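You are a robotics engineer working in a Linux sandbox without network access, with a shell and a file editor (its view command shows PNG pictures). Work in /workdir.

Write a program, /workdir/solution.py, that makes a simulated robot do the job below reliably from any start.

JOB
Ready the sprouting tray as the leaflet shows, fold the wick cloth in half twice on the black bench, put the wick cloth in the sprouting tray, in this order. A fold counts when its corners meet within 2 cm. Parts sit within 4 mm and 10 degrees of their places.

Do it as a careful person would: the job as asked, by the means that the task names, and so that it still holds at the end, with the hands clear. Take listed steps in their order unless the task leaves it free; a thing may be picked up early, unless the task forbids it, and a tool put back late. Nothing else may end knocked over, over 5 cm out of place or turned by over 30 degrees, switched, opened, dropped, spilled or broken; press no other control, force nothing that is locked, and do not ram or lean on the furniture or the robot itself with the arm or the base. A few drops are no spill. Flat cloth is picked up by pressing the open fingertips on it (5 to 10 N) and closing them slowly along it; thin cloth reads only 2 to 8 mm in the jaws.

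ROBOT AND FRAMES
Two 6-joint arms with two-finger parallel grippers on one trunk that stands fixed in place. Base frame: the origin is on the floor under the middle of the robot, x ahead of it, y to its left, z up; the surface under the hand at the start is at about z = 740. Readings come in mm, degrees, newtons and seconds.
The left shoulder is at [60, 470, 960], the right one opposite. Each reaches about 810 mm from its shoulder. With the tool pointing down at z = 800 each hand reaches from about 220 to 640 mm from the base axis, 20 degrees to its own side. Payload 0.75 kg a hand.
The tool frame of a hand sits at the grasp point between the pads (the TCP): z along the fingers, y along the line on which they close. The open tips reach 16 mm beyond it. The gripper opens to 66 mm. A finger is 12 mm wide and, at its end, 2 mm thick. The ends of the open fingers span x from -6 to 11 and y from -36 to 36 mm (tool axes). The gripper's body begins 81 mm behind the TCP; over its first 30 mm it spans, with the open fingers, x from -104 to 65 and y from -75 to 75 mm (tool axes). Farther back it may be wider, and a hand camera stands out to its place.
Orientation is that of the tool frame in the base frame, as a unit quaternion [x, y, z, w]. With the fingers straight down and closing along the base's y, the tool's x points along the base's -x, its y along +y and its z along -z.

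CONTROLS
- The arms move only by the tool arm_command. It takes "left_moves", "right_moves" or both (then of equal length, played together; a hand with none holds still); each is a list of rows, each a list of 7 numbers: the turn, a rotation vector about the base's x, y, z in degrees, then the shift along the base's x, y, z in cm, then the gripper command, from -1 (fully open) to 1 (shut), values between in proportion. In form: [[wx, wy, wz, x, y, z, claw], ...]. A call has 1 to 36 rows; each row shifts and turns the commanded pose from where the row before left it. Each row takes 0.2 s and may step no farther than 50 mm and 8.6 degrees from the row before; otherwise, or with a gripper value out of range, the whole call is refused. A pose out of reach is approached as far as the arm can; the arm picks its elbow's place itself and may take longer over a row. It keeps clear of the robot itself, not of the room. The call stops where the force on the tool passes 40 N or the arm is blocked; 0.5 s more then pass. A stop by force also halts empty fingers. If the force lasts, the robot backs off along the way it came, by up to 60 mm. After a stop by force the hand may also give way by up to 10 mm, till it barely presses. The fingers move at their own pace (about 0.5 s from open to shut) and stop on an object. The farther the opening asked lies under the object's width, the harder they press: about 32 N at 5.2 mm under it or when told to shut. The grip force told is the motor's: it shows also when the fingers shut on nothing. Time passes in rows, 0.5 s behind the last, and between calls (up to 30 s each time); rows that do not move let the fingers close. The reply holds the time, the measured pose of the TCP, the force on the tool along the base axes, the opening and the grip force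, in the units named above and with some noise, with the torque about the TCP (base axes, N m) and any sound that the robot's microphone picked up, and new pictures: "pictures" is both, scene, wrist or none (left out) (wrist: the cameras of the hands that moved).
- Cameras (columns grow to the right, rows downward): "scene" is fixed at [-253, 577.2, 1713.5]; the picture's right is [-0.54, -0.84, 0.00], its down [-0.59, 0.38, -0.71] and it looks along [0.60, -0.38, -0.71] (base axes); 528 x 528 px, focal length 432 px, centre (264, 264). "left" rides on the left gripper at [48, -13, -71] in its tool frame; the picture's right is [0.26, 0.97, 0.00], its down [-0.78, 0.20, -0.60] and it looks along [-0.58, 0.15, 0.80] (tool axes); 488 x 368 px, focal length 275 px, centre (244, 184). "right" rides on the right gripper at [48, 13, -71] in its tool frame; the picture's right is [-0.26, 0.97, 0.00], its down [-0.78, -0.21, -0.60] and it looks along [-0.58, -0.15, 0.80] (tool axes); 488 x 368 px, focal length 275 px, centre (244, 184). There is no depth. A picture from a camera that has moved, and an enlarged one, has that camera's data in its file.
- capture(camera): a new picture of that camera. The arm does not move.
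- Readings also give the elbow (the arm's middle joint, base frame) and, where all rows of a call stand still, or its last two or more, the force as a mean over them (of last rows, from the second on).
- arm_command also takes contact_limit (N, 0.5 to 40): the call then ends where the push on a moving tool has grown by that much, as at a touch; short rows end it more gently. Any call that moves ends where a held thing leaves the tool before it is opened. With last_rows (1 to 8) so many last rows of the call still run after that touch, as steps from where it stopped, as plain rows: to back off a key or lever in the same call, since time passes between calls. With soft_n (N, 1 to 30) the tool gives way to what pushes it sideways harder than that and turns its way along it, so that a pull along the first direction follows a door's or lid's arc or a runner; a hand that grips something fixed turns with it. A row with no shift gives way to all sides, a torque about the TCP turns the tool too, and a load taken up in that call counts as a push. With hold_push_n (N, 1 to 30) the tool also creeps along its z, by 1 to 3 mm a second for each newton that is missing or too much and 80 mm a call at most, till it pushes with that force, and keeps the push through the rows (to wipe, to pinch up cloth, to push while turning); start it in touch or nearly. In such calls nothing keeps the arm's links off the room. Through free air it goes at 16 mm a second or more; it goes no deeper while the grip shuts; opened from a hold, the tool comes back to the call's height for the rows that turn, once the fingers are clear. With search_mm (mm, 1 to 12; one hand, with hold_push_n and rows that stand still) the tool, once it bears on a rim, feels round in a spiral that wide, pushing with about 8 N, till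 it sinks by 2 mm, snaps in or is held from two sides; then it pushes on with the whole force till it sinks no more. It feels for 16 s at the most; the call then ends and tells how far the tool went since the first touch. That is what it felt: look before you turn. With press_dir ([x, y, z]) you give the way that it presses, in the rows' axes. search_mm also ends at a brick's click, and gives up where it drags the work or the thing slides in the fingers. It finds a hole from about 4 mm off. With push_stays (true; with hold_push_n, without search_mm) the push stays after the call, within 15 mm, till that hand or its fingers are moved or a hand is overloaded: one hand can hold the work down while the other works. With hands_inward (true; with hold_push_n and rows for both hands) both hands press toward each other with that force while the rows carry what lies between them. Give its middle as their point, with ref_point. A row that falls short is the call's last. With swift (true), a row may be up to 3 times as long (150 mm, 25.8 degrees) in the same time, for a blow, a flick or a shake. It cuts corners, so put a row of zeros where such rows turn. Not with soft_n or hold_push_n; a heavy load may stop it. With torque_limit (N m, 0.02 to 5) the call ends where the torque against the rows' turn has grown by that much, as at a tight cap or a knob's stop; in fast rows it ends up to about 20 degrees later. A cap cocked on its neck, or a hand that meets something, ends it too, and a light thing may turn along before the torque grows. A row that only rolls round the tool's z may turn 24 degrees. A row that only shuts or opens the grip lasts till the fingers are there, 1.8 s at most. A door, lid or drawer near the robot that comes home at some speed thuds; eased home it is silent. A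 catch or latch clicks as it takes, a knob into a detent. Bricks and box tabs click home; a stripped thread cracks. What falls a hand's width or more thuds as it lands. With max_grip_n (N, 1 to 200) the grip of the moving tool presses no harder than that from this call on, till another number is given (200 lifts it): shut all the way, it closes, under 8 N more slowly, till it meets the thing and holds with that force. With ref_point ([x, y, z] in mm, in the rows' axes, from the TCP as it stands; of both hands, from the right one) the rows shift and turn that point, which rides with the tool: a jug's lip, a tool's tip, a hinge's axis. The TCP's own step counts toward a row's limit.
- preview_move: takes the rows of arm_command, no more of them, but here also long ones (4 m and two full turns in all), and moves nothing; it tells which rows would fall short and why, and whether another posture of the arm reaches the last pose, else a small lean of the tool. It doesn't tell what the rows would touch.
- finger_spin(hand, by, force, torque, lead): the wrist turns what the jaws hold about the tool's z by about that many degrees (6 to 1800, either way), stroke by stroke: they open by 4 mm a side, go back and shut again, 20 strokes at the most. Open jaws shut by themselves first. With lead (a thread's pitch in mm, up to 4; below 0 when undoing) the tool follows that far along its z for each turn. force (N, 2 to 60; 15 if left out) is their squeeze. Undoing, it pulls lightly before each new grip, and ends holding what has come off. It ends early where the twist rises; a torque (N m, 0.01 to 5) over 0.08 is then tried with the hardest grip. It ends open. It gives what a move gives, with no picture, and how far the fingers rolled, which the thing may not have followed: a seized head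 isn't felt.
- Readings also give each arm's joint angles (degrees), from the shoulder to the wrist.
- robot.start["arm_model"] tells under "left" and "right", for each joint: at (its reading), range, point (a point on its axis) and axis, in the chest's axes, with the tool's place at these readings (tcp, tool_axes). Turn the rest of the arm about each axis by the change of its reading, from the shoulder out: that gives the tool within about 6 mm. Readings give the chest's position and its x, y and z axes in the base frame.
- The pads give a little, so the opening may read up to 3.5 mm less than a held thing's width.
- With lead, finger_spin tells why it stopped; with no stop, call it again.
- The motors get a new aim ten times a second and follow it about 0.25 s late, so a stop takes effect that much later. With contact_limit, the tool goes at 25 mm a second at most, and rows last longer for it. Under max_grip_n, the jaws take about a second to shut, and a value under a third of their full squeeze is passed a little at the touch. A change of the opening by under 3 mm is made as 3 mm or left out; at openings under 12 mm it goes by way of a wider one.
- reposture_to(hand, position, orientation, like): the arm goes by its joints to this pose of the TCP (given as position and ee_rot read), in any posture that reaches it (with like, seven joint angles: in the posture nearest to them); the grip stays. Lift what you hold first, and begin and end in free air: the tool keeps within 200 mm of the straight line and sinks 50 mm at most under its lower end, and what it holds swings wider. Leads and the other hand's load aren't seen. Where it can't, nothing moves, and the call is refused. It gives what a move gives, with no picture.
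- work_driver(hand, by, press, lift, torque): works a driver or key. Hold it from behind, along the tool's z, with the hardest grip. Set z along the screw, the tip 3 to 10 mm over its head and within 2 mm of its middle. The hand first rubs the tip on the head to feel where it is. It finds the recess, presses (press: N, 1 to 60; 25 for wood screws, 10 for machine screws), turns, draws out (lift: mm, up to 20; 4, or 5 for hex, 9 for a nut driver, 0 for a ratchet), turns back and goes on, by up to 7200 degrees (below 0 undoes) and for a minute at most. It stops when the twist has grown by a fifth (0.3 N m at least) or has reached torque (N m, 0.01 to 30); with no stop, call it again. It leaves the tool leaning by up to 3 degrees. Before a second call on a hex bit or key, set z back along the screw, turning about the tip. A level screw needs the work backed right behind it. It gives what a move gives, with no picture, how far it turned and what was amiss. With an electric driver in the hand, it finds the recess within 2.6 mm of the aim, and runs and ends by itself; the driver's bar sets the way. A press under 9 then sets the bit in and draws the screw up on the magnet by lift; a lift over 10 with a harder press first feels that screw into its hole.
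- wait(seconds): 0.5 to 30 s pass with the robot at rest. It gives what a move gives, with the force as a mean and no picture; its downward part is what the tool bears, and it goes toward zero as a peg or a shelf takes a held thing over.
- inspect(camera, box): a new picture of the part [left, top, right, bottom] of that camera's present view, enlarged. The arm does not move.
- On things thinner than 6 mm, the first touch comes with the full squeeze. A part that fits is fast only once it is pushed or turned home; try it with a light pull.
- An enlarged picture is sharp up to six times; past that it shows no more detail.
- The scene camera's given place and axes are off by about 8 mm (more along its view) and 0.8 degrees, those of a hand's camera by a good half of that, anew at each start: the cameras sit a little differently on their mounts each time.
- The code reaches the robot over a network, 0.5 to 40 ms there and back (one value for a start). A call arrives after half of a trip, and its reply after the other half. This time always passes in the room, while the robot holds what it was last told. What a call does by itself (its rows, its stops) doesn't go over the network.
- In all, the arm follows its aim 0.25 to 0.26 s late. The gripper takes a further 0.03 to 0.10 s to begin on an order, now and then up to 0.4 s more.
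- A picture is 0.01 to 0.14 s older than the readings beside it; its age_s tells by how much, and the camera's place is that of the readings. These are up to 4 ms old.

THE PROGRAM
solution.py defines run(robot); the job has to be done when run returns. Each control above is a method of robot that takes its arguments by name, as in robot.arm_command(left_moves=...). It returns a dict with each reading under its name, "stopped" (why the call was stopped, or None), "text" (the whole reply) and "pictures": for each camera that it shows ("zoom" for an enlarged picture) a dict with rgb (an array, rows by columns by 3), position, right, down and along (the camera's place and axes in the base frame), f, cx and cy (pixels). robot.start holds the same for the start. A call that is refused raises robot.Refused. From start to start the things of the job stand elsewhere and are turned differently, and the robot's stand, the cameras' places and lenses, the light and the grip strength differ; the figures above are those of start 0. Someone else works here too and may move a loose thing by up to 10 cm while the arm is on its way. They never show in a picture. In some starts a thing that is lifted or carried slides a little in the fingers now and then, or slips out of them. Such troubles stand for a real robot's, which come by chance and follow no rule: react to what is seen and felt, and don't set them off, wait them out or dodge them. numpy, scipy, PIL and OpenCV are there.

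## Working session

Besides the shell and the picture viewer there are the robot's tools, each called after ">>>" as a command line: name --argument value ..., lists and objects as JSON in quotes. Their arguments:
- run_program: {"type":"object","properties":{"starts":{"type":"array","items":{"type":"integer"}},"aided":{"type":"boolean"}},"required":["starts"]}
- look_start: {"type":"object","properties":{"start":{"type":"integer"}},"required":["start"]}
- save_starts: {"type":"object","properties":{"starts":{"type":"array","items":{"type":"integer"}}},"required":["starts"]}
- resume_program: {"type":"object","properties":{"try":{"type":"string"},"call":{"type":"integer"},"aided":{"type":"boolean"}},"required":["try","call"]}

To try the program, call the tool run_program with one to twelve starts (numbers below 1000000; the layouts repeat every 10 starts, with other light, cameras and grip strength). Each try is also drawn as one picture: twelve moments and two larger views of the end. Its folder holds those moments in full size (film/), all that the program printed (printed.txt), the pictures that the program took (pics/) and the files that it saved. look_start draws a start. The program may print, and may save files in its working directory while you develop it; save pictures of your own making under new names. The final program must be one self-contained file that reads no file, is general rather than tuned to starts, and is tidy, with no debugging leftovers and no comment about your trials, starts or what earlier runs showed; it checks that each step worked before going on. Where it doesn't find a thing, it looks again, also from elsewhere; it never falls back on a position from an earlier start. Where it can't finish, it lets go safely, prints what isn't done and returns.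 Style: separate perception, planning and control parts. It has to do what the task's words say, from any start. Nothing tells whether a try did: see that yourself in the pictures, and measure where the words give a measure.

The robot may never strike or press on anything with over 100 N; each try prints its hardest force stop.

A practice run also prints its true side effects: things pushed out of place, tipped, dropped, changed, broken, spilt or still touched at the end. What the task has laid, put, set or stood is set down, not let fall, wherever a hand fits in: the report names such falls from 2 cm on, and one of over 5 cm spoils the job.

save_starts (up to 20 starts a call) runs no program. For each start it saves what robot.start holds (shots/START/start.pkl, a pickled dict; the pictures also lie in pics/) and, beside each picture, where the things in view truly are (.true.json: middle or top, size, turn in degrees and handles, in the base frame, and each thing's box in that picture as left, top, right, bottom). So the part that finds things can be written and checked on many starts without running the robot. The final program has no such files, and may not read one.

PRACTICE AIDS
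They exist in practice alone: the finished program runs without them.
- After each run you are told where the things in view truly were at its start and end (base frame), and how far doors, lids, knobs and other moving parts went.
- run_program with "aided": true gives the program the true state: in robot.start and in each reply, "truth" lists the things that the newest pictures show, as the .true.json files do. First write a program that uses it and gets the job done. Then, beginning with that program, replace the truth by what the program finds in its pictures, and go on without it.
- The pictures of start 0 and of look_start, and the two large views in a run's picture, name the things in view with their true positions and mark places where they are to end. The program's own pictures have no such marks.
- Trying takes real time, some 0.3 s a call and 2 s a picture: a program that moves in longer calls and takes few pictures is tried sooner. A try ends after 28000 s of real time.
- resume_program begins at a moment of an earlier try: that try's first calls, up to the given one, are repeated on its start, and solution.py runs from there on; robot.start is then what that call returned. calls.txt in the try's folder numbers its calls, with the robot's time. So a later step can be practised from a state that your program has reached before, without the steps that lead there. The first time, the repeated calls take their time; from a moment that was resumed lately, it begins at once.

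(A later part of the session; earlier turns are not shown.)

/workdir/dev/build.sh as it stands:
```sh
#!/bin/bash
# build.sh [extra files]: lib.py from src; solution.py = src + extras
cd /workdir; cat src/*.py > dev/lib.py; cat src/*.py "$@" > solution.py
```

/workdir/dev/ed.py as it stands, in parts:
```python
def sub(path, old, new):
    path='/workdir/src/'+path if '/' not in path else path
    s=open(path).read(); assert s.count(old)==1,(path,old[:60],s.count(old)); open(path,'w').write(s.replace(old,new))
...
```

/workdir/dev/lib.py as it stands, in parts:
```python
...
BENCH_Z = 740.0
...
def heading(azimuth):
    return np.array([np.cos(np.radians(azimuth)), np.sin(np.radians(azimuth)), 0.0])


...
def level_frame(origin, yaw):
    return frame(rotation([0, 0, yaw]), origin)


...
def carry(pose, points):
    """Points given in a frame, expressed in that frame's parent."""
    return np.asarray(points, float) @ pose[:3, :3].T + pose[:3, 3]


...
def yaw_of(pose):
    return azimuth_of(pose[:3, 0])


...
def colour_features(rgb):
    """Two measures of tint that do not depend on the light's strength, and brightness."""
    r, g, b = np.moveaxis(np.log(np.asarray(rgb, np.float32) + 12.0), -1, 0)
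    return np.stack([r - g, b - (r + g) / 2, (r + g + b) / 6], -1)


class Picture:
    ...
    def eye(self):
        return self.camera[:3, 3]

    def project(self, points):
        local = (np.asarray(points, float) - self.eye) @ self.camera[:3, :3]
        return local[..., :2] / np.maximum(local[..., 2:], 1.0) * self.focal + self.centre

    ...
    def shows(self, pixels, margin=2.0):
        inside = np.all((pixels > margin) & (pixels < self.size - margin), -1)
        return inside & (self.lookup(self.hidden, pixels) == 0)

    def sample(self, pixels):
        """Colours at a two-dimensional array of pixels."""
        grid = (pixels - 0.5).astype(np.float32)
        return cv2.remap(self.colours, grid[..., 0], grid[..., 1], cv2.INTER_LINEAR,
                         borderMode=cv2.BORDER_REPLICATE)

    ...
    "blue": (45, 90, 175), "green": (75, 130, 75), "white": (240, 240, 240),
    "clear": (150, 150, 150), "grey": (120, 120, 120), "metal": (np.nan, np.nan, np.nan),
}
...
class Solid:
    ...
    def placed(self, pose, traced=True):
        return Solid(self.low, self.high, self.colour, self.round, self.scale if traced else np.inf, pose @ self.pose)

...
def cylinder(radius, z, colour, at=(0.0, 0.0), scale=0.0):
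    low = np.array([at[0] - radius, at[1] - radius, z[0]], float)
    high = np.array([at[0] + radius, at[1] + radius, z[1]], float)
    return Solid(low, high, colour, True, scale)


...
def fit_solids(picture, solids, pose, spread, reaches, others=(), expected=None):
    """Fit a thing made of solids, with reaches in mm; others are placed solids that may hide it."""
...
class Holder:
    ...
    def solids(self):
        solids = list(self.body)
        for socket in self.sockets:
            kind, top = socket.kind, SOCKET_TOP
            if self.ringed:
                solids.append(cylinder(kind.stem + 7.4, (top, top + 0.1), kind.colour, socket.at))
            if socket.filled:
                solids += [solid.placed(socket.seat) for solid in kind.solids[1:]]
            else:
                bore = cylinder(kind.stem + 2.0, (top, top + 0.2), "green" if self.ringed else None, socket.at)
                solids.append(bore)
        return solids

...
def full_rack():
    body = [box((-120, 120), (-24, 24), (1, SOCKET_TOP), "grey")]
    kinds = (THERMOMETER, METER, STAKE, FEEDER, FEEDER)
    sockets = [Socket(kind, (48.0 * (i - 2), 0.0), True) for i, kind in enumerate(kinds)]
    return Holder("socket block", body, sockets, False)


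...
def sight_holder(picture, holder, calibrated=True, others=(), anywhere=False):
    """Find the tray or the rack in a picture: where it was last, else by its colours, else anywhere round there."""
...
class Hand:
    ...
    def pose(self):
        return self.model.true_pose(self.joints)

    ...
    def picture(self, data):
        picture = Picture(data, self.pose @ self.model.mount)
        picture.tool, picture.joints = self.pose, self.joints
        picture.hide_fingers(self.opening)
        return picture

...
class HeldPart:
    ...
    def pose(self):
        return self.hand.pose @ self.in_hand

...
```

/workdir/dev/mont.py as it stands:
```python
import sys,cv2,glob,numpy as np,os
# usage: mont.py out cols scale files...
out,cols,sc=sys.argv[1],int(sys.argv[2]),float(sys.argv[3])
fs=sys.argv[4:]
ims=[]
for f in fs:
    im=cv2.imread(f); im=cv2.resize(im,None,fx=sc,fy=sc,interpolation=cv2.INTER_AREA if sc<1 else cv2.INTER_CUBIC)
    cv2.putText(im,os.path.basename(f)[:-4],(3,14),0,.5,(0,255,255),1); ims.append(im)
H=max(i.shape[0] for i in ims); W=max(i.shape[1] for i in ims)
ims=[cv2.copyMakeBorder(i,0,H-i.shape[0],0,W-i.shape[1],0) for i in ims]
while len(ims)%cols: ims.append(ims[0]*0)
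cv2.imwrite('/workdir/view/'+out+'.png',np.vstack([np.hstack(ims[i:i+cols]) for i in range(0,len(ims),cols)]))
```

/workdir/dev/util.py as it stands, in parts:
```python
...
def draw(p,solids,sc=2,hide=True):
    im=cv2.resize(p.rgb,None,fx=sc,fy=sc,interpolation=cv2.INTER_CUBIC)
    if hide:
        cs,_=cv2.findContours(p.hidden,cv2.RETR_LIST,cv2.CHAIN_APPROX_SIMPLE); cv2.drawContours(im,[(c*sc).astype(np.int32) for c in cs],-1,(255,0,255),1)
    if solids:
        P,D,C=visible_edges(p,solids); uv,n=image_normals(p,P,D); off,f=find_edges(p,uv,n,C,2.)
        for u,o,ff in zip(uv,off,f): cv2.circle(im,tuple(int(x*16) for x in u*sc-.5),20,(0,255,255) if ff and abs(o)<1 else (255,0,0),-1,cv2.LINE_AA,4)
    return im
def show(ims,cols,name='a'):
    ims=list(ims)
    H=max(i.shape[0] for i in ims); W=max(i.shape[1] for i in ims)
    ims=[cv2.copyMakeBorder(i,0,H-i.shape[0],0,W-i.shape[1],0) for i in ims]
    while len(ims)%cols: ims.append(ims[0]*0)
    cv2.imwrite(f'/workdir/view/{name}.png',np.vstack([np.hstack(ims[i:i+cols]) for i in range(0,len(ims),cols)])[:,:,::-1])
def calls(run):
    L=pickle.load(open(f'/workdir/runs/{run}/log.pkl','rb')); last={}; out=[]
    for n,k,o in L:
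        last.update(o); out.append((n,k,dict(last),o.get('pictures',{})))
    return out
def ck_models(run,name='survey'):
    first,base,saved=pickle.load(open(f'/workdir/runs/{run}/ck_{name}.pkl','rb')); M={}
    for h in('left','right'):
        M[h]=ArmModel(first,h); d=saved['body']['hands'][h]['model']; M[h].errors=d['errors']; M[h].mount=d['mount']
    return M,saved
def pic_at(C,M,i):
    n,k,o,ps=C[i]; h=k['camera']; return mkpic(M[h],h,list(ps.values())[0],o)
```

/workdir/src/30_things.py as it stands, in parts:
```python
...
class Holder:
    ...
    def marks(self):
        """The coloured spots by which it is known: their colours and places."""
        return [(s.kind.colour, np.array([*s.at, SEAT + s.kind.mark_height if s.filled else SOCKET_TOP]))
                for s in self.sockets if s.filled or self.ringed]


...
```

```bash
cd /workdir/dev; cat > t2.py <<'E'
from util import *
import matplotlib; matplotlib.use('Agg')
E
python3 -c "import matplotlib" 2>&1; cat > t2.py <<'E'
from util import *
import glob,re
def prof(picture, point, span, length):
    offsets = np.arange(span, -span, -0.5)
    lines = np.linspace(-length / 2, length / 2, 15)[:, None, None] * heading(90) + offsets[:, None] * heading(0)
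    pixels = picture.project(np.r_[point[:2], BENCH_Z] + lines)
    shown = cv2.erode(picture.shows(pixels).astype(np.uint8), np.ones((1, 13))) > 0
    slopes = gaussian_filter1d(colour_features(picture.sample(pixels)), 2.0, axis=1, order=1)
    S=(slopes * shown[..., None]).sum(0)/ np.maximum(shown.sum(0), 6)[:,None]
    strength = np.linalg.norm(S, axis=-1)
    pk=(strength>np.roll(strength,1))&(strength>np.roll(strength,-1))&(strength>0.005)
    return ['%.1f: %.3f (%.3f,%.3f,%.3f) n%d'%(point[0]+offsets[i],strength[i],*S[i],shown.sum(0)[i]) for i in np.flatnonzero(pk)],picture.sample(pixels)
ims=[]
for run in sorted(os.listdir('../runs'))[-8:]:
    try: M,saved=ck_models(run,'first'); base=0
    except Exception as e: print(run,e); continue
    C=calls(run)
    for l in open(f'../runs/{run}/notes.txt'):
        m=re.match(r'\[(\d+) .*overhang (\w+) \[\s*(\S+)\s+(\S+)',l)
        if m:
            i=int(m[1]); h=m[2]; y=float(m[4])
            try: p=pic_at(C,M,i)
            except Exception as e: print(run,i,e); continue
            r,im=prof(p,np.array([270.,y+(25 if h=='left' else -25)]),24,36); print(run,i,h,p.eye.round(),r)
            ims.append(cv2.resize(im.astype(np.uint8),None,fx=4,fy=4))
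show(ims,3)
E
sed -i '1i import os' t2.py; python3 t2.py
```

```text
Traceback (most recent call last):
  File "<string>", line 1, in <module>
    import matplotlib
ModuleNotFoundError: No module named 'matplotlib'
089_start17 [Errno 2] No such file or directory: '/workdir/runs/089_start17/ck_first.pkl'
090_start17 [Errno 2] No such file or directory: '/workdir/runs/090_start17/ck_first.pkl'
091_start6 59 left [227. 212. 878.] ['259.5: 0.067 (0.014,-0.021,-0.062) n15', '254.0: 0.071 (0.012,-0.024,0.065) n15']
091_start6 60 right [212. -89. 877.] ['276.5: 0.080 (0.015,-0.026,-0.074) n7', '268.0: 0.100 (0.011,-0.080,0.060) n14', '261.5: 0.045 (-0.001,0.045,-0.005) n15']
091_start6 69 left [217. 210. 863.] ['259.0: 0.072 (0.014,-0.023,-0.067) n15', '252.0: 0.083 (0.008,-0.017,0.081) n15']
091_start6 70 right [209. -89. 878.] ['277.0: 0.055 (0.010,-0.012,-0.053) n4', '268.0: 0.118 (0.014,-0.102,0.058) n11', '259.5: 0.043 (0.000,0.043,-0.003) n15']
091_start6 92 left [218. 210. 860.] ['259.0: 0.072 (0.018,-0.030,-0.063) n15', '252.0: 0.085 (0.005,-0.007,0.085) n15']
091_start6 93 right [207. -94. 870.] ['276.5: 0.085 (0.014,-0.025,-0.080) n9', '267.5: 0.111 (0.011,-0.090,0.064) n9', '263.0: 0.021 (-0.003,0.020,0.001) n9', '261.0: 0.016 (-0.002,0.015,-0.005) n11', '255.5: 0.046 (-0.002,0.046,-0.000) n15', '250.0: 0.007 (0.005,-0.005,0.002) n15']
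091_start6 103 right [ 208. -101.  876.] ['276.5: 0.073 (0.011,-0.018,-0.070) n5', '268.0: 0.117 (0.010,-0.099,0.063) n7', '262.5: 0.026 (-0.002,0.026,0.001) n15', '259.0: 0.047 (-0.002,0.047,-0.002) n15', '248.5: 0.006 (0.002,-0.001,0.005) n15']
091_start6 115 left [207. 206. 862.] ['263.5: 0.005 (-0.000,0.000,-0.005) n15', '258.5: 0.084 (0.017,-0.029,-0.077) n15', '250.5: 0.102 (0.003,0.001,0.102) n15']
091_start6 116 right [200. -92. 878.] ['276.0: 0.087 (0.015,-0.029,-0.080) n7', '267.0: 0.110 (0.013,-0.087,0.065) n7', '262.5: 0.018 (-0.001,0.018,0.003) n7', '260.5: 0.022 (-0.002,0.021,0.006) n11', '252.0: 0.050 (-0.005,0.049,-0.009) n15', '248.0: 0.006 (0.002,-0.004,0.004) n15']
092_start6 101 left [204. 201. 862.] ['266.0: 0.098 (0.020,-0.033,-0.091) n8', '261.0: 0.009 (0.004,-0.003,-0.008) n8', '256.5: 0.110 (0.001,0.005,0.110) n8']
092_start6 102 right [ 195. -105.  877.] ['267.0: 0.082 (0.013,-0.023,-0.078) n11', '257.5: 0.096 (0.008,-0.076,0.057) n13', '253.0: 0.017 (-0.003,0.016,0.004) n15', '248.5: 0.019 (-0.002,0.018,-0.003) n15']
093_start8 91 left [213. 123. 870.] ['267.0: 0.065 (0.014,-0.024,-0.058) n12', '259.0: 0.071 (0.011,-0.018,0.068) n15']
093_start8 92 right [ 215. -172.  861.] ['266.5: 0.080 (0.014,-0.024,-0.075) n10', '259.0: 0.096 (0.019,-0.062,0.070) n12', '256.0: 0.022 (0.001,0.021,0.005) n15']
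094_start16 92 left [224. 154. 865.] ['268.0: 0.072 (0.015,-0.024,-0.066) n15', '261.0: 0.082 (0.006,-0.007,0.081) n15']
094_start16 93 right [ 205. -143.  869.] ['269.0: 0.099 (0.022,-0.039,-0.088) n11', '260.0: 0.128 (0.008,-0.107,0.070) n11', '254.5: 0.034 (-0.002,0.034,0.001) n14', '251.5: 0.043 (-0.001,0.043,-0.002) n15']
095_start9 90 left [223. 140. 863.] ['267.0: 0.064 (0.016,-0.022,-0.058) n15', '260.0: 0.089 (0.010,-0.010,0.088) n15']
095_start9 91 right [ 209. -154.  870.] ['266.0: 0.096 (0.023,-0.033,-0.087) n10', '258.0: 0.086 (0.003,-0.045,0.073) n11', '254.0: 0.037 (-0.001,0.036,-0.008) n12']
096_start0 206 left [213. 159. 865.] ['269.0: 0.077 (0.016,-0.025,-0.071) n15', '261.0: 0.094 (0.012,-0.011,0.093) n15']
096_start0 207 right [ 205. -135.  865.] ['265.0: 0.007 (-0.001,-0.001,-0.007) n5', '261.0: 0.006 (0.001,-0.001,-0.006) n5', '252.5: 0.067 (0.019,-0.027,-0.058) n13', '247.5: 0.008 (-0.001,-0.006,0.005) n15']
096_start0 230 left [206. 141. 868.] ['268.5: 0.082 (0.019,-0.030,-0.074) n14', '260.0: 0.100 (0.006,-0.006,0.100) n15']
096_start0 231 right [ 204. -153.  865.] ['264.5: 0.006 (-0.001,-0.001,-0.006) n8', '252.5: 0.070 (0.018,-0.024,-0.064) n10']
096_start0 255 left [206. 138. 869.] ['268.5: 0.080 (0.018,-0.027,-0.073) n14', '260.0: 0.098 (0.008,-0.007,0.098) n15']
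096_start0 256 right [ 207. -155.  864.] ['270.0: 0.005 (0.001,-0.001,-0.005) n7', '268.0: 0.006 (-0.001,-0.002,-0.006) n7', '261.0: 0.007 (0.001,-0.004,-0.006) n7', '253.0: 0.060 (0.009,-0.015,-0.057) n15', '247.5: 0.017 (0.007,-0.016,0.000) n15']
```

```bash
cd /workdir/dev; cat > t1.py <<'E'
from util import *
C=calls('096_start0')
for i,(n,k,o,ps) in enumerate(C[:175]):
    if ps:
        for t in o.get('truth',[]):
            if t['name'] in('socket block',): print(i,n,k.get('camera'),o['time_s'],t['centre'],t['yaw'],t['tilt'])
for s in('fetch','feeder1','feeder2','red','purple','stake','park'):
    M,saved=ck_models('096_start0',s); print(s,saved['rack']['pose'][:3,3],yaw_of(saved['rack']['pose']),saved['tray']['pose'][:3,3],saved['mismatch'])
for i in range(132,140): print(i,C[i][0],C[i][2]['right_position'],C[i][2]['right_ft_force'],C[i][2]['right_width'])
E
python3 t1.py | cut -c1-420
```

```text
2 capture left 3.5 [559.0, 219.0, 753.0] -88.0 0
4 capture right 5.8 [559.0, 219.0, 753.0] -88.0 0
6 capture left 9.0 [559.0, 219.0, 753.0] -88.0 0
7 capture right 9.0 [559.0, 219.0, 753.0] -88.0 0
9 capture left 12.0 [559.0, 219.0, 753.0] -88.0 0
10 capture right 12.0 [559.0, 219.0, 753.0] -88.0 0
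12 capture left 15.2 [559.0, 219.0, 753.0] -88.0 0
13 capture right 15.2 [559.0, 219.0, 753.0] -88.0 0
15 capture left 22.4 [559.0, 219.0, 753.0] -88.0 0
16 capture right 22.4 [559.0, 219.0, 753.0] -88.0 0
18 capture left 25.1 [559.0, 219.0, 753.0] -88.0 0
19 capture right 25.1 [559.0, 219.0, 753.0] -88.0 0
20 inspect scene 25.1 [559.0, 219.0, 753.0] -88.0 0
22 capture left 31.6 [559.0, 219.0, 753.0] -88.0 0
24 capture left 33.2 [559.0, 219.0, 753.0] -88.0 0
34 capture left 50.9 [402.0, -35.0, 754.0] -90.0 0
37 capture right 58.4 [402.0, -35.0, 754.0] -90.0 0
38 inspect scene 58.4 [402.0, -35.0, 754.0] -90.0 0
40 capture right 62.0 [402.0, -35.0, 754.0] -90.0 0
42 inspect right 63.5 [402.0, -35.0, 754.0] -90.0 0
46 inspect right 70.7 [402.0, -35.0, 754.0] -89.0 0
62 capture right 92.3 [402.0, -35.0, 754.0] -89.0 0
64 inspect right 93.7 [402.0, -35.0, 754.0] -89.0 0
68 inspect right 101.0 [401.0, -37.0, 754.0] -90.0 0
70 capture right 105.3 [401.0, -37.0, 754.0] -90.0 0
72 inspect right 107.4 [401.0, -37.0, 754.0] -90.0 0
82 inspect right 118.5 [401.0, -37.0, 754.0] -90.0 0
83 inspect scene 118.5 [401.0, -37.0, 754.0] -90.0 0
85 capture right 122.1 [401.0, -37.0, 754.0] -90.0 0
87 inspect right 123.5 [401.0, -37.0, 754.0] -90.0 0
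91 inspect right 129.8 [402.0, -37.0, 754.0] -89.0 0
93 capture right 134.3 [402.0, -37.0, 754.0] -89.0 0
95 inspect right 136.2 [402.0, -37.0, 754.0] -89.0 0
104 inspect right 145.4 [402.0, -37.0, 754.0] -89.0 0
105 inspect scene 145.4 [402.0, -37.0, 754.0] -89.0 0
107 capture right 149.5 [402.0, -37.0, 754.0] -89.0 0
109 inspect right 150.9 [402.0, -37.0, 754.0] -89.0 0
115 inspect right 158.4 [400.0, -48.0, 754.0] -99.0 0
117 capture right 164.2 [400.0, -48.0, 754.0] -99.0 0
119 inspect right 167.9 [400.0, -48.0, 754.0] -99.0 0
128 inspect right 178.9 [400.0, -48.0, 754.0] -99.0 0
129 inspect scene 178.9 [400.0, -48.0, 754.0] -99.0 0
131 capture right 183.0 [400.0, -48.0, 754.0] -99.0 0
133 capture right 185.2 [400.0, -48.0, 754.0] -99.0 0
135 inspect right 186.5 [400.0, -48.0, 754.0] -99.0 0
139 inspect right 193.1 [399.0, -48.0, 754.0] -99.0 0
141 capture right 196.6 [399.0, -48.0, 754.0] -99.0 0
143 inspect right 199.0 [399.0, -48.0, 754.0] -99.0 0
153 inspect right 211.4 [399.0, -48.0, 754.0] -99.0 0
154 inspect scene 211.4 [399.0, -48.0, 754.0] -99.0 0
156 capture scene 214.6 [399.0, -48.0, 754.0] -99.0 0
158 capture left 218.3 [399.0, -48.0, 754.0] -99.0 0
160 capture left 219.8 [399.0, -48.0, 754.0] -99.0 0
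172 capture left 240.1 [532.0, 333.0, 753.0] -89.0 0
173 inspect scene 240.1 [532.0, 333.0, 753.0] -89.0 0
fetch [385.63 -30.44 740.02] 0.6030844100146213 [ 594.99 -356.43  740.  ] [14.48 -7.96 -0.63]
feeder1 [385.68 -29.11 740.26] 0.5542934119828312 [ 598.48 -355.5   740.25] [14.48 -7.96 -0.63]
feeder2 [385.52 -28.74 739.56] 0.9547818460799483 [ 598.81 -355.77  740.57] [14.48 -7.96 -0.63]
red [385.56 -32.74 739.02] 0.6921173044991427 [ 598.77 -355.58  739.83] [14.48 -7.96 -0.63]
purple [387.03 -32.16 738.34] 2.089295380117718 [ 599.06 -354.88  741.38] [14.48 -7.96 -0.63]
stake [384.77 -43.01 737.5 ] -8.734548616820817 [ 602.04 -356.06  739.36] [14.48 -7.96 -0.63]
park [519.47 332.43 738.95] 0.8975627416128416 [ 602.94 -360.39  739.36] [14.48 -7.96 -0.63]
132 arm_command [368.8, -31.7, 881.2] [-5.2, -9.1, 0.1] 47.6
133 capture [368.8, -31.7, 881.2] [-5.2, -9.1, 0.1] 47.6
134 arm_command [385.1, -30.1, 832.0] [1.2, 2.5, 2.5] 47.6
135 inspect [385.1, -30.1, 832.0] [1.2, 2.5, 2.5] 47.6
136 arm_command [392.8, -34.0, 796.0] [-4.2, -8.1, 1.6] 47.6
137 arm_command [394.3, -31.5, 796.0] [0.1, 0.5, 1.4] 28.7
138 arm_command [392.7, -35.2, 825.5] [-0.6, 0.1, -5.3] 28.7
139 inspect [392.7, -35.2, 825.5] [-0.6, 0.1, -5.3] 28.7
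```

```bash
cd /workdir; grep -h "overhang\|by length\|swung\|aligned" runs/09[3-5]*/notes.txt | cut -c1-150; python3 dev/mont.py a 3 0.85 runs/096_start0/pics/{188_left,190_left,204_left,221_zoom,224_zoom,230_zoom}.png
```

```text
[57 84s] aligned [ 1.1 -6.1 -2.3] [ 1.9 -6.  -1.5] [ 0.4 -0.6]
[80 132s] swung [532.1 -95.7 747.4] [300.4 -26.  741.3] [295.  -31.  744.5] [-4.6 11.6 12.2]
[86 142s] by length 28.67
[91 151s]   overhang left [236.   46.1 741.5] 267.00 [285.   41.9 741.5] 31.00
[92 151s]   overhang right [ 243.7 -108.5  741.5] 266.50 [284.5 -98.6 741.5] 22.82
[55 82s] aligned [-24.5  -1.6   2. ] [-24.3  -1.6   2.8] [1.6 1.4]
[81 131s] swung [525.8 -80.3 748. ] [299.8   3.1 744.2] [294.6  -2.5 744.5] [-2.2  9.4 13. ]
[87 141s] by length 20.53
[92 150s]   overhang left [239.3  73.3 741.5] 267.50 [285.5  70.3 741.5] 28.20
[93 150s]   overhang right [243.2 -73.  741.5] 269.50 [287.5 -68.2 741.5] 26.31
[56 82s] aligned [-9.6 12.   1. ] [-9.  11.5  0.6] [-0.3  1.6]
[79 132s] swung [521.1 -88.1 749.7] [303.8  -7.4 743.9] [295.6 -15.  744.5] [-3.5 10.5 13. ]
[85 142s] by length 21.20
[90 151s]   overhang left [238.5  61.1 741.5] 266.00 [284.   59.6 741.5] 27.54
[91 151s]   overhang right [243.1 -81.7 741.5] 266.00 [284.  -76.7 741.5] 22.93
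```

View /workdir/view/a.png

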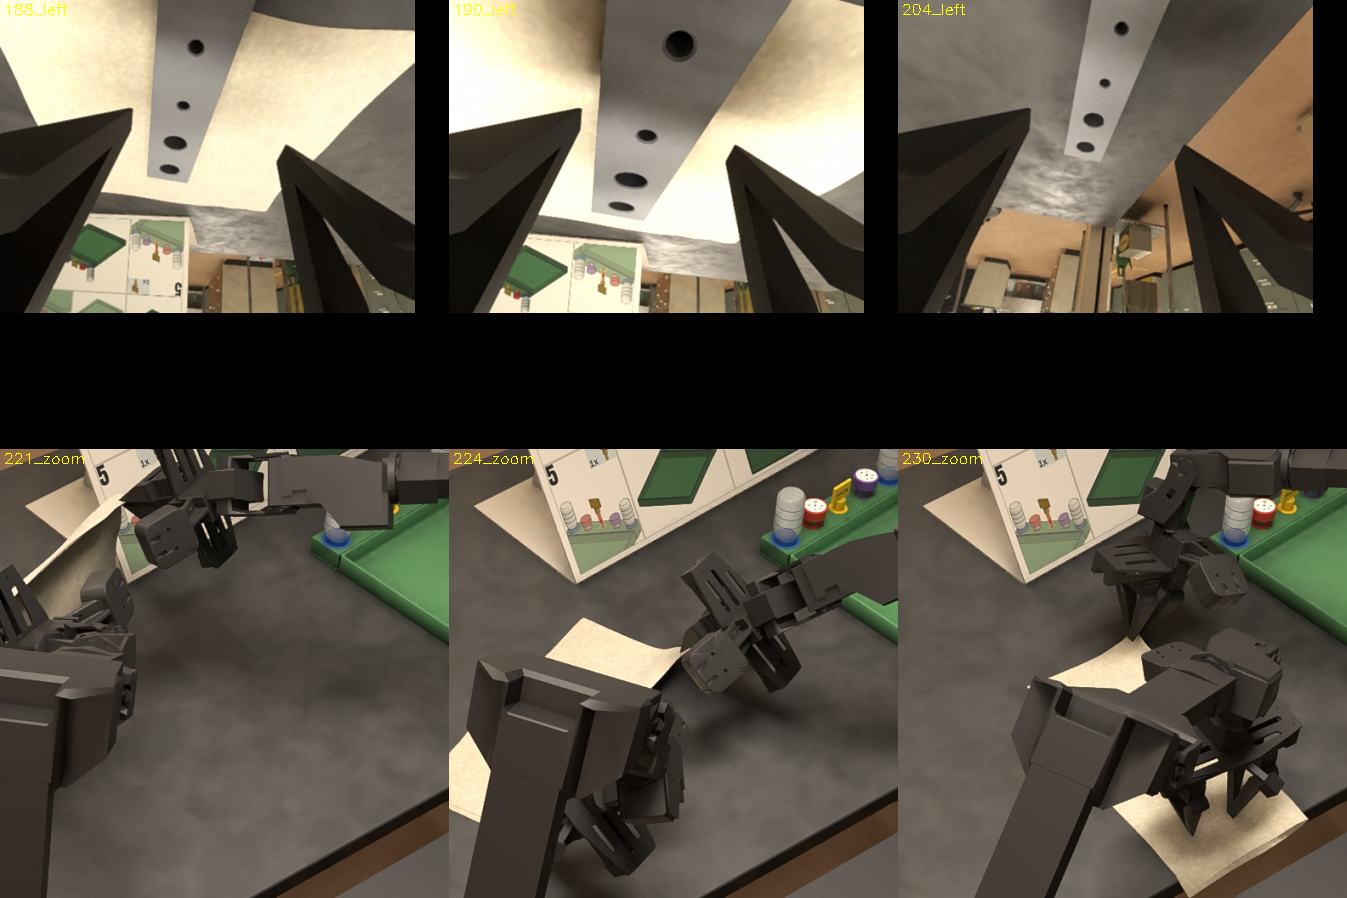

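```bash
cd /workdir/dev; cat ed.py; python3 - <<'E'
from ed import *
sub('30_things','''                bore = cylinder(kind.stem + 2.0, (top, top + 0.2), "green" if self.ringed else None, socket.at)
                solids.append(bore)
''','''                bore = "green" if self.ringed else "black"
                solids.append(cylinder(kind.stem + 2.0, (top, top + 0.2), bore, socket.at))
''')
sub('20_vision','''"grey": (120, 120, 120), "metal"''','''"grey": (120, 120, 120), "black": (30, 30, 30), "metal"''')
E
./build.sh; cat > t3.py <<'E'
from util import *
run='096_start0'
C=calls(run); M,saved=ck_models(run,'stake')
ims=[]
for i,filled in ((46,[1,1,1,0,1]),(62,[1,1,1,0,1]),(64,[1,1,1,0,1]),(85,[1,1,1,0,0]),(87,[1,1,1,0,0]),(107,[0,1,1,0,0]),(109,[0,1,1,0,0]),(133,[0,0,1,0,0]),(135,[0,0,1,0,0]),(158,[0]*5),(160,[0]*5),(172,[0]*5)):
    p=pic_at(C,M,i); t=[t for t in C[i][2]['truth'] if t['name']=='socket block'][0]
    out=[]
    for black in (0,1):
        for dx in (0,-16,12):
            r=full_rack()
            for s,f in zip(r.sockets,filled): s.filled=bool(f)
            off=np.array([-15,6,0]) if i<150 else np.zeros(3)
            r.pose=level_frame(np.r_[t['centre'][:2],740]+off+[dx,0,0],t['yaw']+90)
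            if not black:
                so=r.solids
                def solids(so=so):
                    L=so()
                    for s in L:
                        if s.colour=='black': s.colour=None
                    return L
                r.solids=solids
            s=sight_holder(p,r)
            out.append('None' if s is None else '%s %d %.2f'%(np.round(s.pose[:2,3]-t['centre'][:2],1),s.matched,s.share))
    print(i,' | '.join(out))
    if i>130: ims.append(draw(p,[x.placed(s.pose) for x in r.solids()],1.3))
show(ims,3)
E
python3 t3.py
```

```text
def sub(path, old, new):
    path='/workdir/src/'+path if '/' not in path else path
    s=open(path).read(); assert s.count(old)==1,(path,old[:60],s.count(old)); open(path,'w').write(s.replace(old,new))
def between(path,a,b,new):
    path='/workdir/src/'+path
    s=open(path).read(); i=s.index(a); j=s.index(b,i); open(path,'w').write(s[:i]+new+s[j:])
46 [-16.3   4.7] 76 0.58 | None | None | [-16.3   4.7] 76 0.58 | None | None
62 [-16.3   5.2] 48 0.98 | [-16.3   5.2] 48 0.98 | [-16.3   5.2] 48 0.98 | [-16.3   5.2] 48 0.98 | [-16.3   5.2] 48 0.98 | [-16.3   5.2] 48 0.98
64 [-16.4   6.2] 133 0.97 | [-16.4   6.2] 133 0.97 | [-16.4   6.2] 133 0.97 | [-16.4   6.2] 133 0.97 | [-16.4   6.2] 133 0.97 | [-16.4   6.2] 133 0.97
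85 [-15.2   3.6] 264 0.89 | [-15.2   3.6] 263 0.89 | [-15.2   3.6] 263 0.89 | [-15.2   3.6] 264 0.89 | [-15.2   3.6] 263 0.89 | [-15.2   3.6] 263 0.89
87 [-15.1   4.1] 214 0.83 | [-15.1   4.2] 214 0.83 | [-15.1   4.1] 214 0.83 | [-15.1   4.1] 214 0.83 | [-15.1   4.2] 214 0.83 | [-15.1   4.1] 214 0.83
107 [-14.9   4.4] 171 0.94 | [-14.9   4.4] 171 0.94 | [-14.9   4.4] 171 0.94 | [-14.9   4.4] 171 0.94 | [-14.9   4.4] 171 0.94 | [-14.9   4.4] 171 0.94
109 [-15.    4.8] 141 0.90 | [-15.    4.8] 141 0.90 | [-15.    4.8] 141 0.90 | [-15.    4.8] 141 0.90 | [-15.    4.8] 141 0.90 | [-15.    4.8] 141 0.90
133 [-16.1   4.6] 113 0.99 | [-16.1   4.6] 113 0.99 | [-16.1   4.6] 113 0.99 | [-16.1   4.6] 113 0.99 | [-16.1   4.6] 113 0.99 | [-16.1   4.6] 113 0.99
135 [-15.2   4.9] 112 0.97 | [-15.2   4.9] 111 0.96 | [-15.2   4.9] 111 0.96 | [-15.2   4.9] 112 0.97 | [-15.2   4.9] 111 0.96 | [-15.2   4.9] 111 0.96
158 [-3. -3.] 69 1.00 | [-3.2 -2.9] 69 1.00 | [-3.1 -2.9] 69 1.00 | [-3. -3.] 69 1.00 | [-3.2 -2.9] 69 1.00 | [-3.1 -2.9] 69 1.00
160 [32.8 -8.9] 65 0.89 | [-0.5 -3.6] 66 1.00 | [33.1 -9. ] 65 0.89 | [32.8 -8.9] 65 0.89 | [-0.5 -3.6] 66 1.00 | [33.1 -9. ] 65 0.89
172 [ 0.8 -5.3] 63 0.94 | [-14.4  -5.3] 51 0.80 | [ 1.  -5.2] 63 0.94 | [ 0.8 -5.3] 63 0.94 | [-14.4  -5.3] 51 0.80 | [ 1.  -5.2] 63 0.94Traceback (most recent call last):
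  File "<stdin>", line 2, in <module>
  File "/workdir/dev/ed.py", line 3, in sub
    s=open(path).read(); assert s.count(old)==1,(path,old[:60],s.count(old)); open(path,'w').write(s.replace(old,new))
      ~~~~^^^^^^
FileNotFoundError: [Errno 2] No such file or directory: '/workdir/src/30_things'
```

```bash
cd /workdir/dev; python3 - <<'E'
from ed import *
sub('30_things.py','''                bore = cylinder(kind.stem + 2.0, (top, top + 0.2), "green" if self.ringed else None, socket.at)
                solids.append(bore)
''','''                bore = "green" if self.ringed else "black"
                solids.append(cylinder(kind.stem + 2.0, (top, top + 0.2), bore, socket.at))
''')
sub('20_vision.py','''"grey": (120, 120, 120), "metal"''','''"grey": (120, 120, 120), "black": (30, 30, 30), "metal"''')
E
./build.sh; python3 t3.py
```

```text
46 [-16.3   4.7] 76 0.58 | None | None | [-15.6   4.6] 91 0.55 | None | None
62 [-16.3   5.2] 48 0.98 | [-16.3   5.2] 48 0.98 | [-16.3   5.2] 48 0.98 | [-16.1   5.2] 55 0.68 | [-16.1   5.2] 55 0.68 | [-16.1   5.2] 55 0.68
64 [-16.4   6.2] 133 0.97 | [-16.4   6.2] 133 0.97 | [-16.4   6.2] 133 0.97 | [-16.4   6.2] 133 0.97 | [-16.4   6.2] 133 0.97 | [-16.4   6.2] 133 0.97
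85 [-15.2   3.6] 264 0.89 | [-15.2   3.6] 263 0.89 | [-15.2   3.6] 263 0.89 | [-15.2   3.6] 264 0.89 | [-15.2   3.6] 263 0.89 | [-15.2   3.6] 263 0.89
87 [-15.1   4.1] 214 0.83 | [-15.1   4.2] 214 0.83 | [-15.1   4.1] 214 0.83 | [-15.1   4.1] 214 0.83 | [-15.1   4.2] 214 0.83 | [-15.1   4.1] 214 0.83
107 [-14.9   4.4] 171 0.94 | [-14.9   4.4] 171 0.94 | [-14.9   4.4] 171 0.94 | [-15.1   4.7] 191 0.91 | [-15.1   4.7] 191 0.91 | [-15.1   4.7] 191 0.91
109 [-15.    4.8] 141 0.90 | [-15.    4.8] 141 0.90 | [-15.    4.8] 141 0.90 | [-14.9   4.7] 144 0.80 | [-14.9   4.7] 144 0.80 | [-14.9   4.7] 144 0.80
133 [-16.1   4.6] 113 0.99 | [-16.1   4.6] 113 0.99 | [-16.1   4.6] 113 0.99 | [-16.    4.6] 126 0.69 | [-16.1   4.6] 126 0.69 | [-16.1   4.6] 126 0.69
135 [-15.2   4.9] 112 0.97 | [-15.2   4.9] 111 0.96 | [-15.2   4.9] 111 0.96 | [-15.1   4.9] 141 0.77 | [-15.1   4.9] 141 0.77 | [-15.1   4.9] 141 0.77
158 [-3. -3.] 69 1.00 | [-3.2 -2.9] 69 1.00 | [-3.1 -2.9] 69 1.00 | [-0.7 -3.3] 108 0.57 | None | NoneTraceback (most recent call last):
  File "/workdir/dev/t3.py", line 25, in <module>
    if i>130: ims.append(draw(p,[x.placed(s.pose) for x in r.solids()],1.3))
                                          ^^^^^^
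AttributeError: 'NoneType' object has no attribute 'pose'
```

View /workdir/view/a.png

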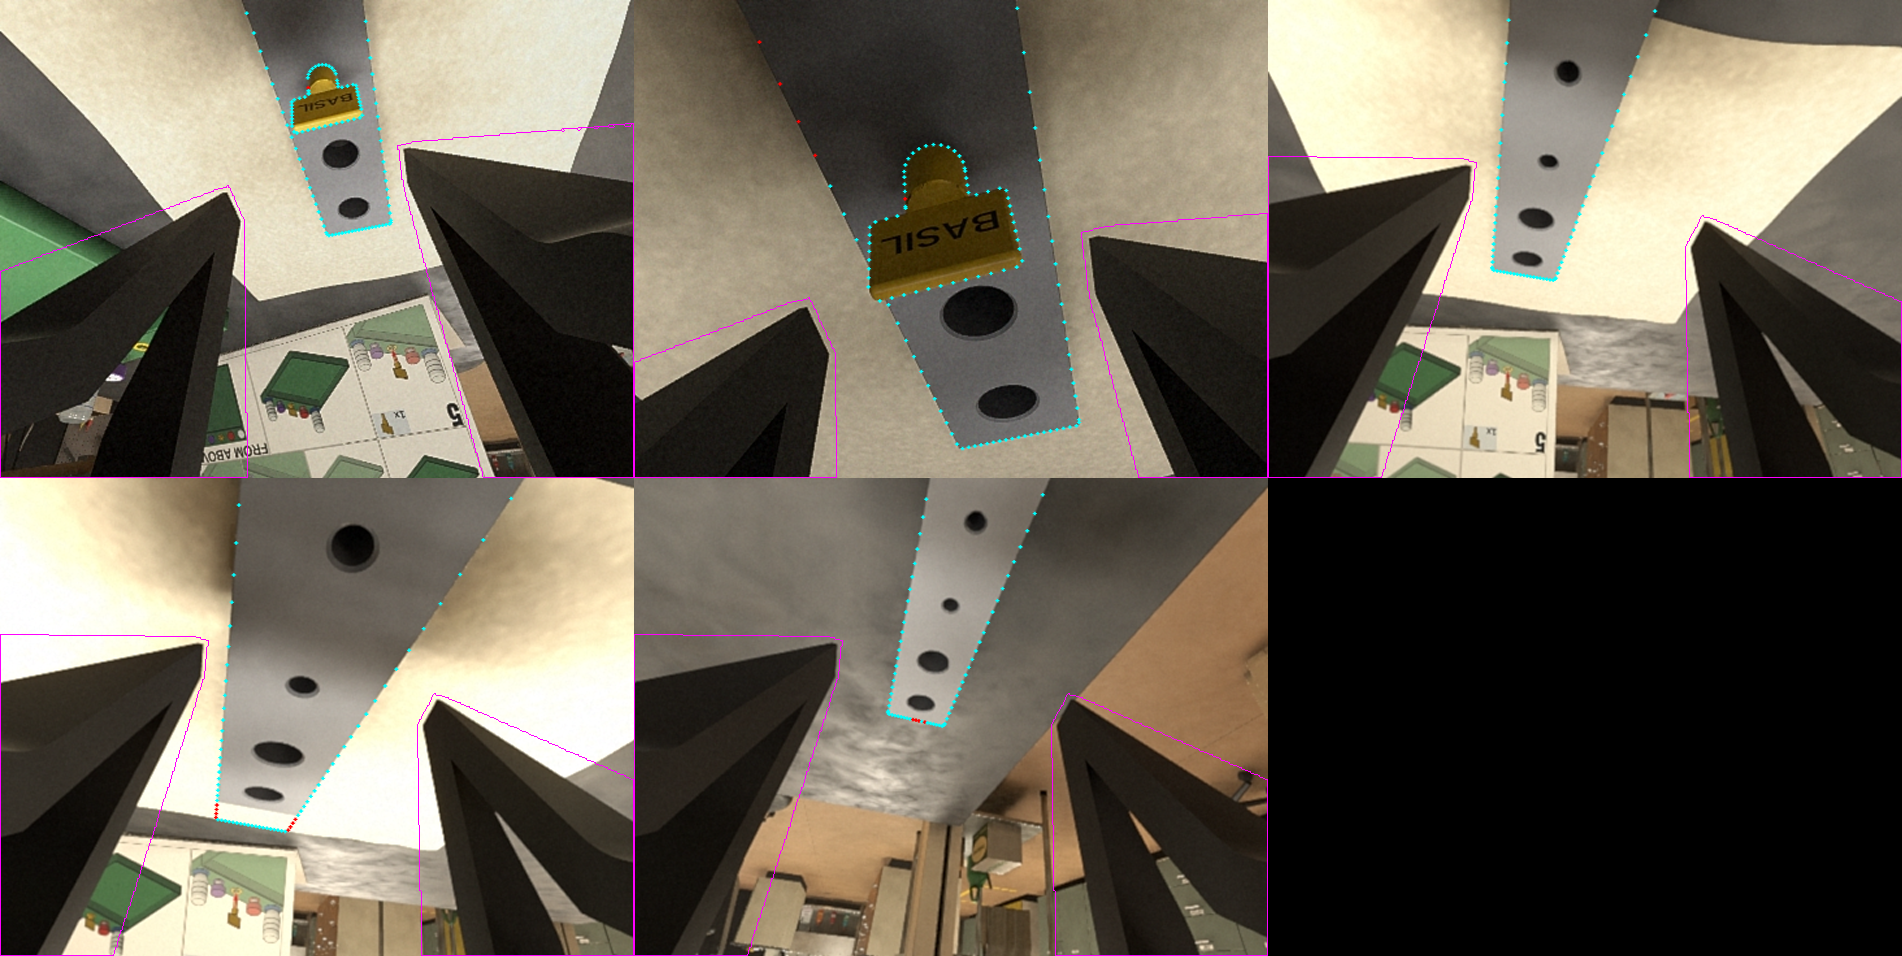

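```bash
cd /workdir/dev; cat > t4.py <<'E'
from util import *
run='096_start0'
C=calls(run); M,saved=ck_models(run,'stake')
ims=[]
for i,off in ((135,(-15.2,4.9)),(158,(-3,-3)),(160,(-.5,-3.6)),(172,(.8,-5.3))):
    p=pic_at(C,M,i); t=[t for t in C[i][2]['truth'] if t['name']=='socket block'][0]
    r=full_rack()
    for s in r.sockets: s.filled=False
    if i==135: r.sockets[2].filled=True
    L=[s for s in r.solids() if s.colour!='black']
    pose=level_frame(np.r_[np.array(t['centre'][:2])+off,740],t['yaw']+90)
    pose=fit_solids(p,L,pose,[3,3,3,.6,.6,3],(2,1.3,.9)).pose
    xs,ys=np.meshgrid(np.arange(-70,125,.2),np.arange(-26,26,.2))
    P=carry(pose,np.stack([xs,ys,0*xs+26],-1).reshape(-1,3)).reshape(*xs.shape,3)
    im=p.sample(p.project(P)).astype(np.uint8).copy()
    for s in r.sockets:
        cv2.circle(im,(int((s.at[0]+70)*5),130),int((s.kind.stem+2)*5),(255,0,0),1)
    ims.append(im)
show(ims,1)
E
python3 t4.py
```

```text
(no output)
```

View /workdir/view/a.png

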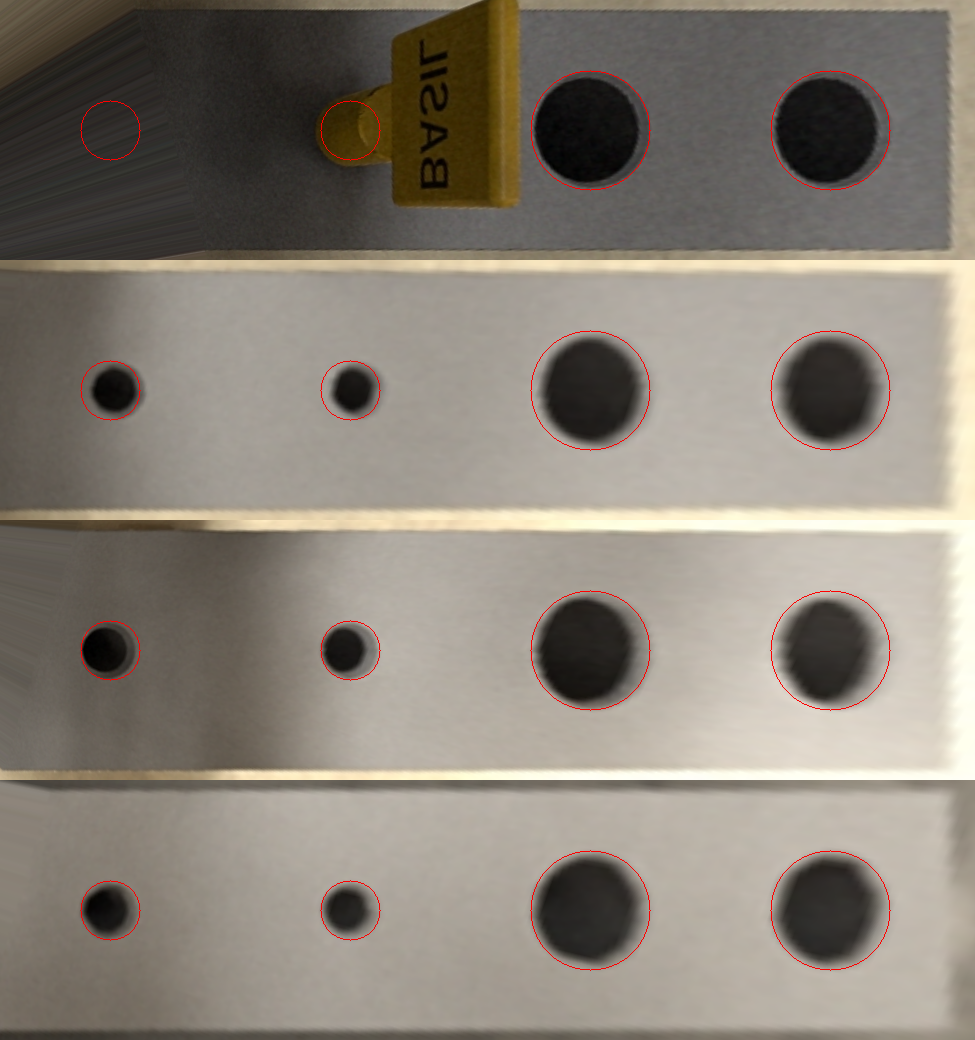

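```bash
cd /workdir/dev; python3 - <<'E'
from ed import *
sub('30_things.py','''            else:
                bore = "green" if self.ringed else "black"
                solids.append(cylinder(kind.stem + 2.0, (top, top + 0.2), bore, socket.at))
''','''            elif self.marks():
                solids.append(cylinder(kind.stem + 2.0, (top, top + 0.2), "green" if self.ringed else None, socket.at))
            else:
                solids.append(cylinder(kind.stem + 0.3, (top, top + 0.2), "black", socket.at))
''')
E
./build.sh; sed -i 's/for i,filled in ((46.*(158,/for i,filled in ((158,/' t3.py; sed -i 's/for dx in (0,-16,12)/for dx in (0,-16,12,-25,22)/; s/for black in (0,1)/for black in (1,)/' t3.py; python3 t3.py
```

```text
158 [-2.5 -3. ] 175 1.00 | [-2.5 -3. ] 175 1.00 | [-2.5 -3. ] 175 1.00 | [-2.5 -3. ] 175 1.00 | [-2.5 -3. ] 175 1.00
160 [-1.4 -3.4] 169 0.99 | [-1.4 -3.4] 169 0.99 | [-1.4 -3.4] 169 0.99 | [-1.4 -3.4] 169 0.99 | [-1.4 -3.4] 169 0.99
172 [-0.1 -5.3] 164 0.95 | [-0.1 -5.3] 164 0.95 | [-0.1 -5.3] 164 0.95 | [-0.1 -5.3] 164 0.95 | [-0.1 -5.3] 164 0.95
```

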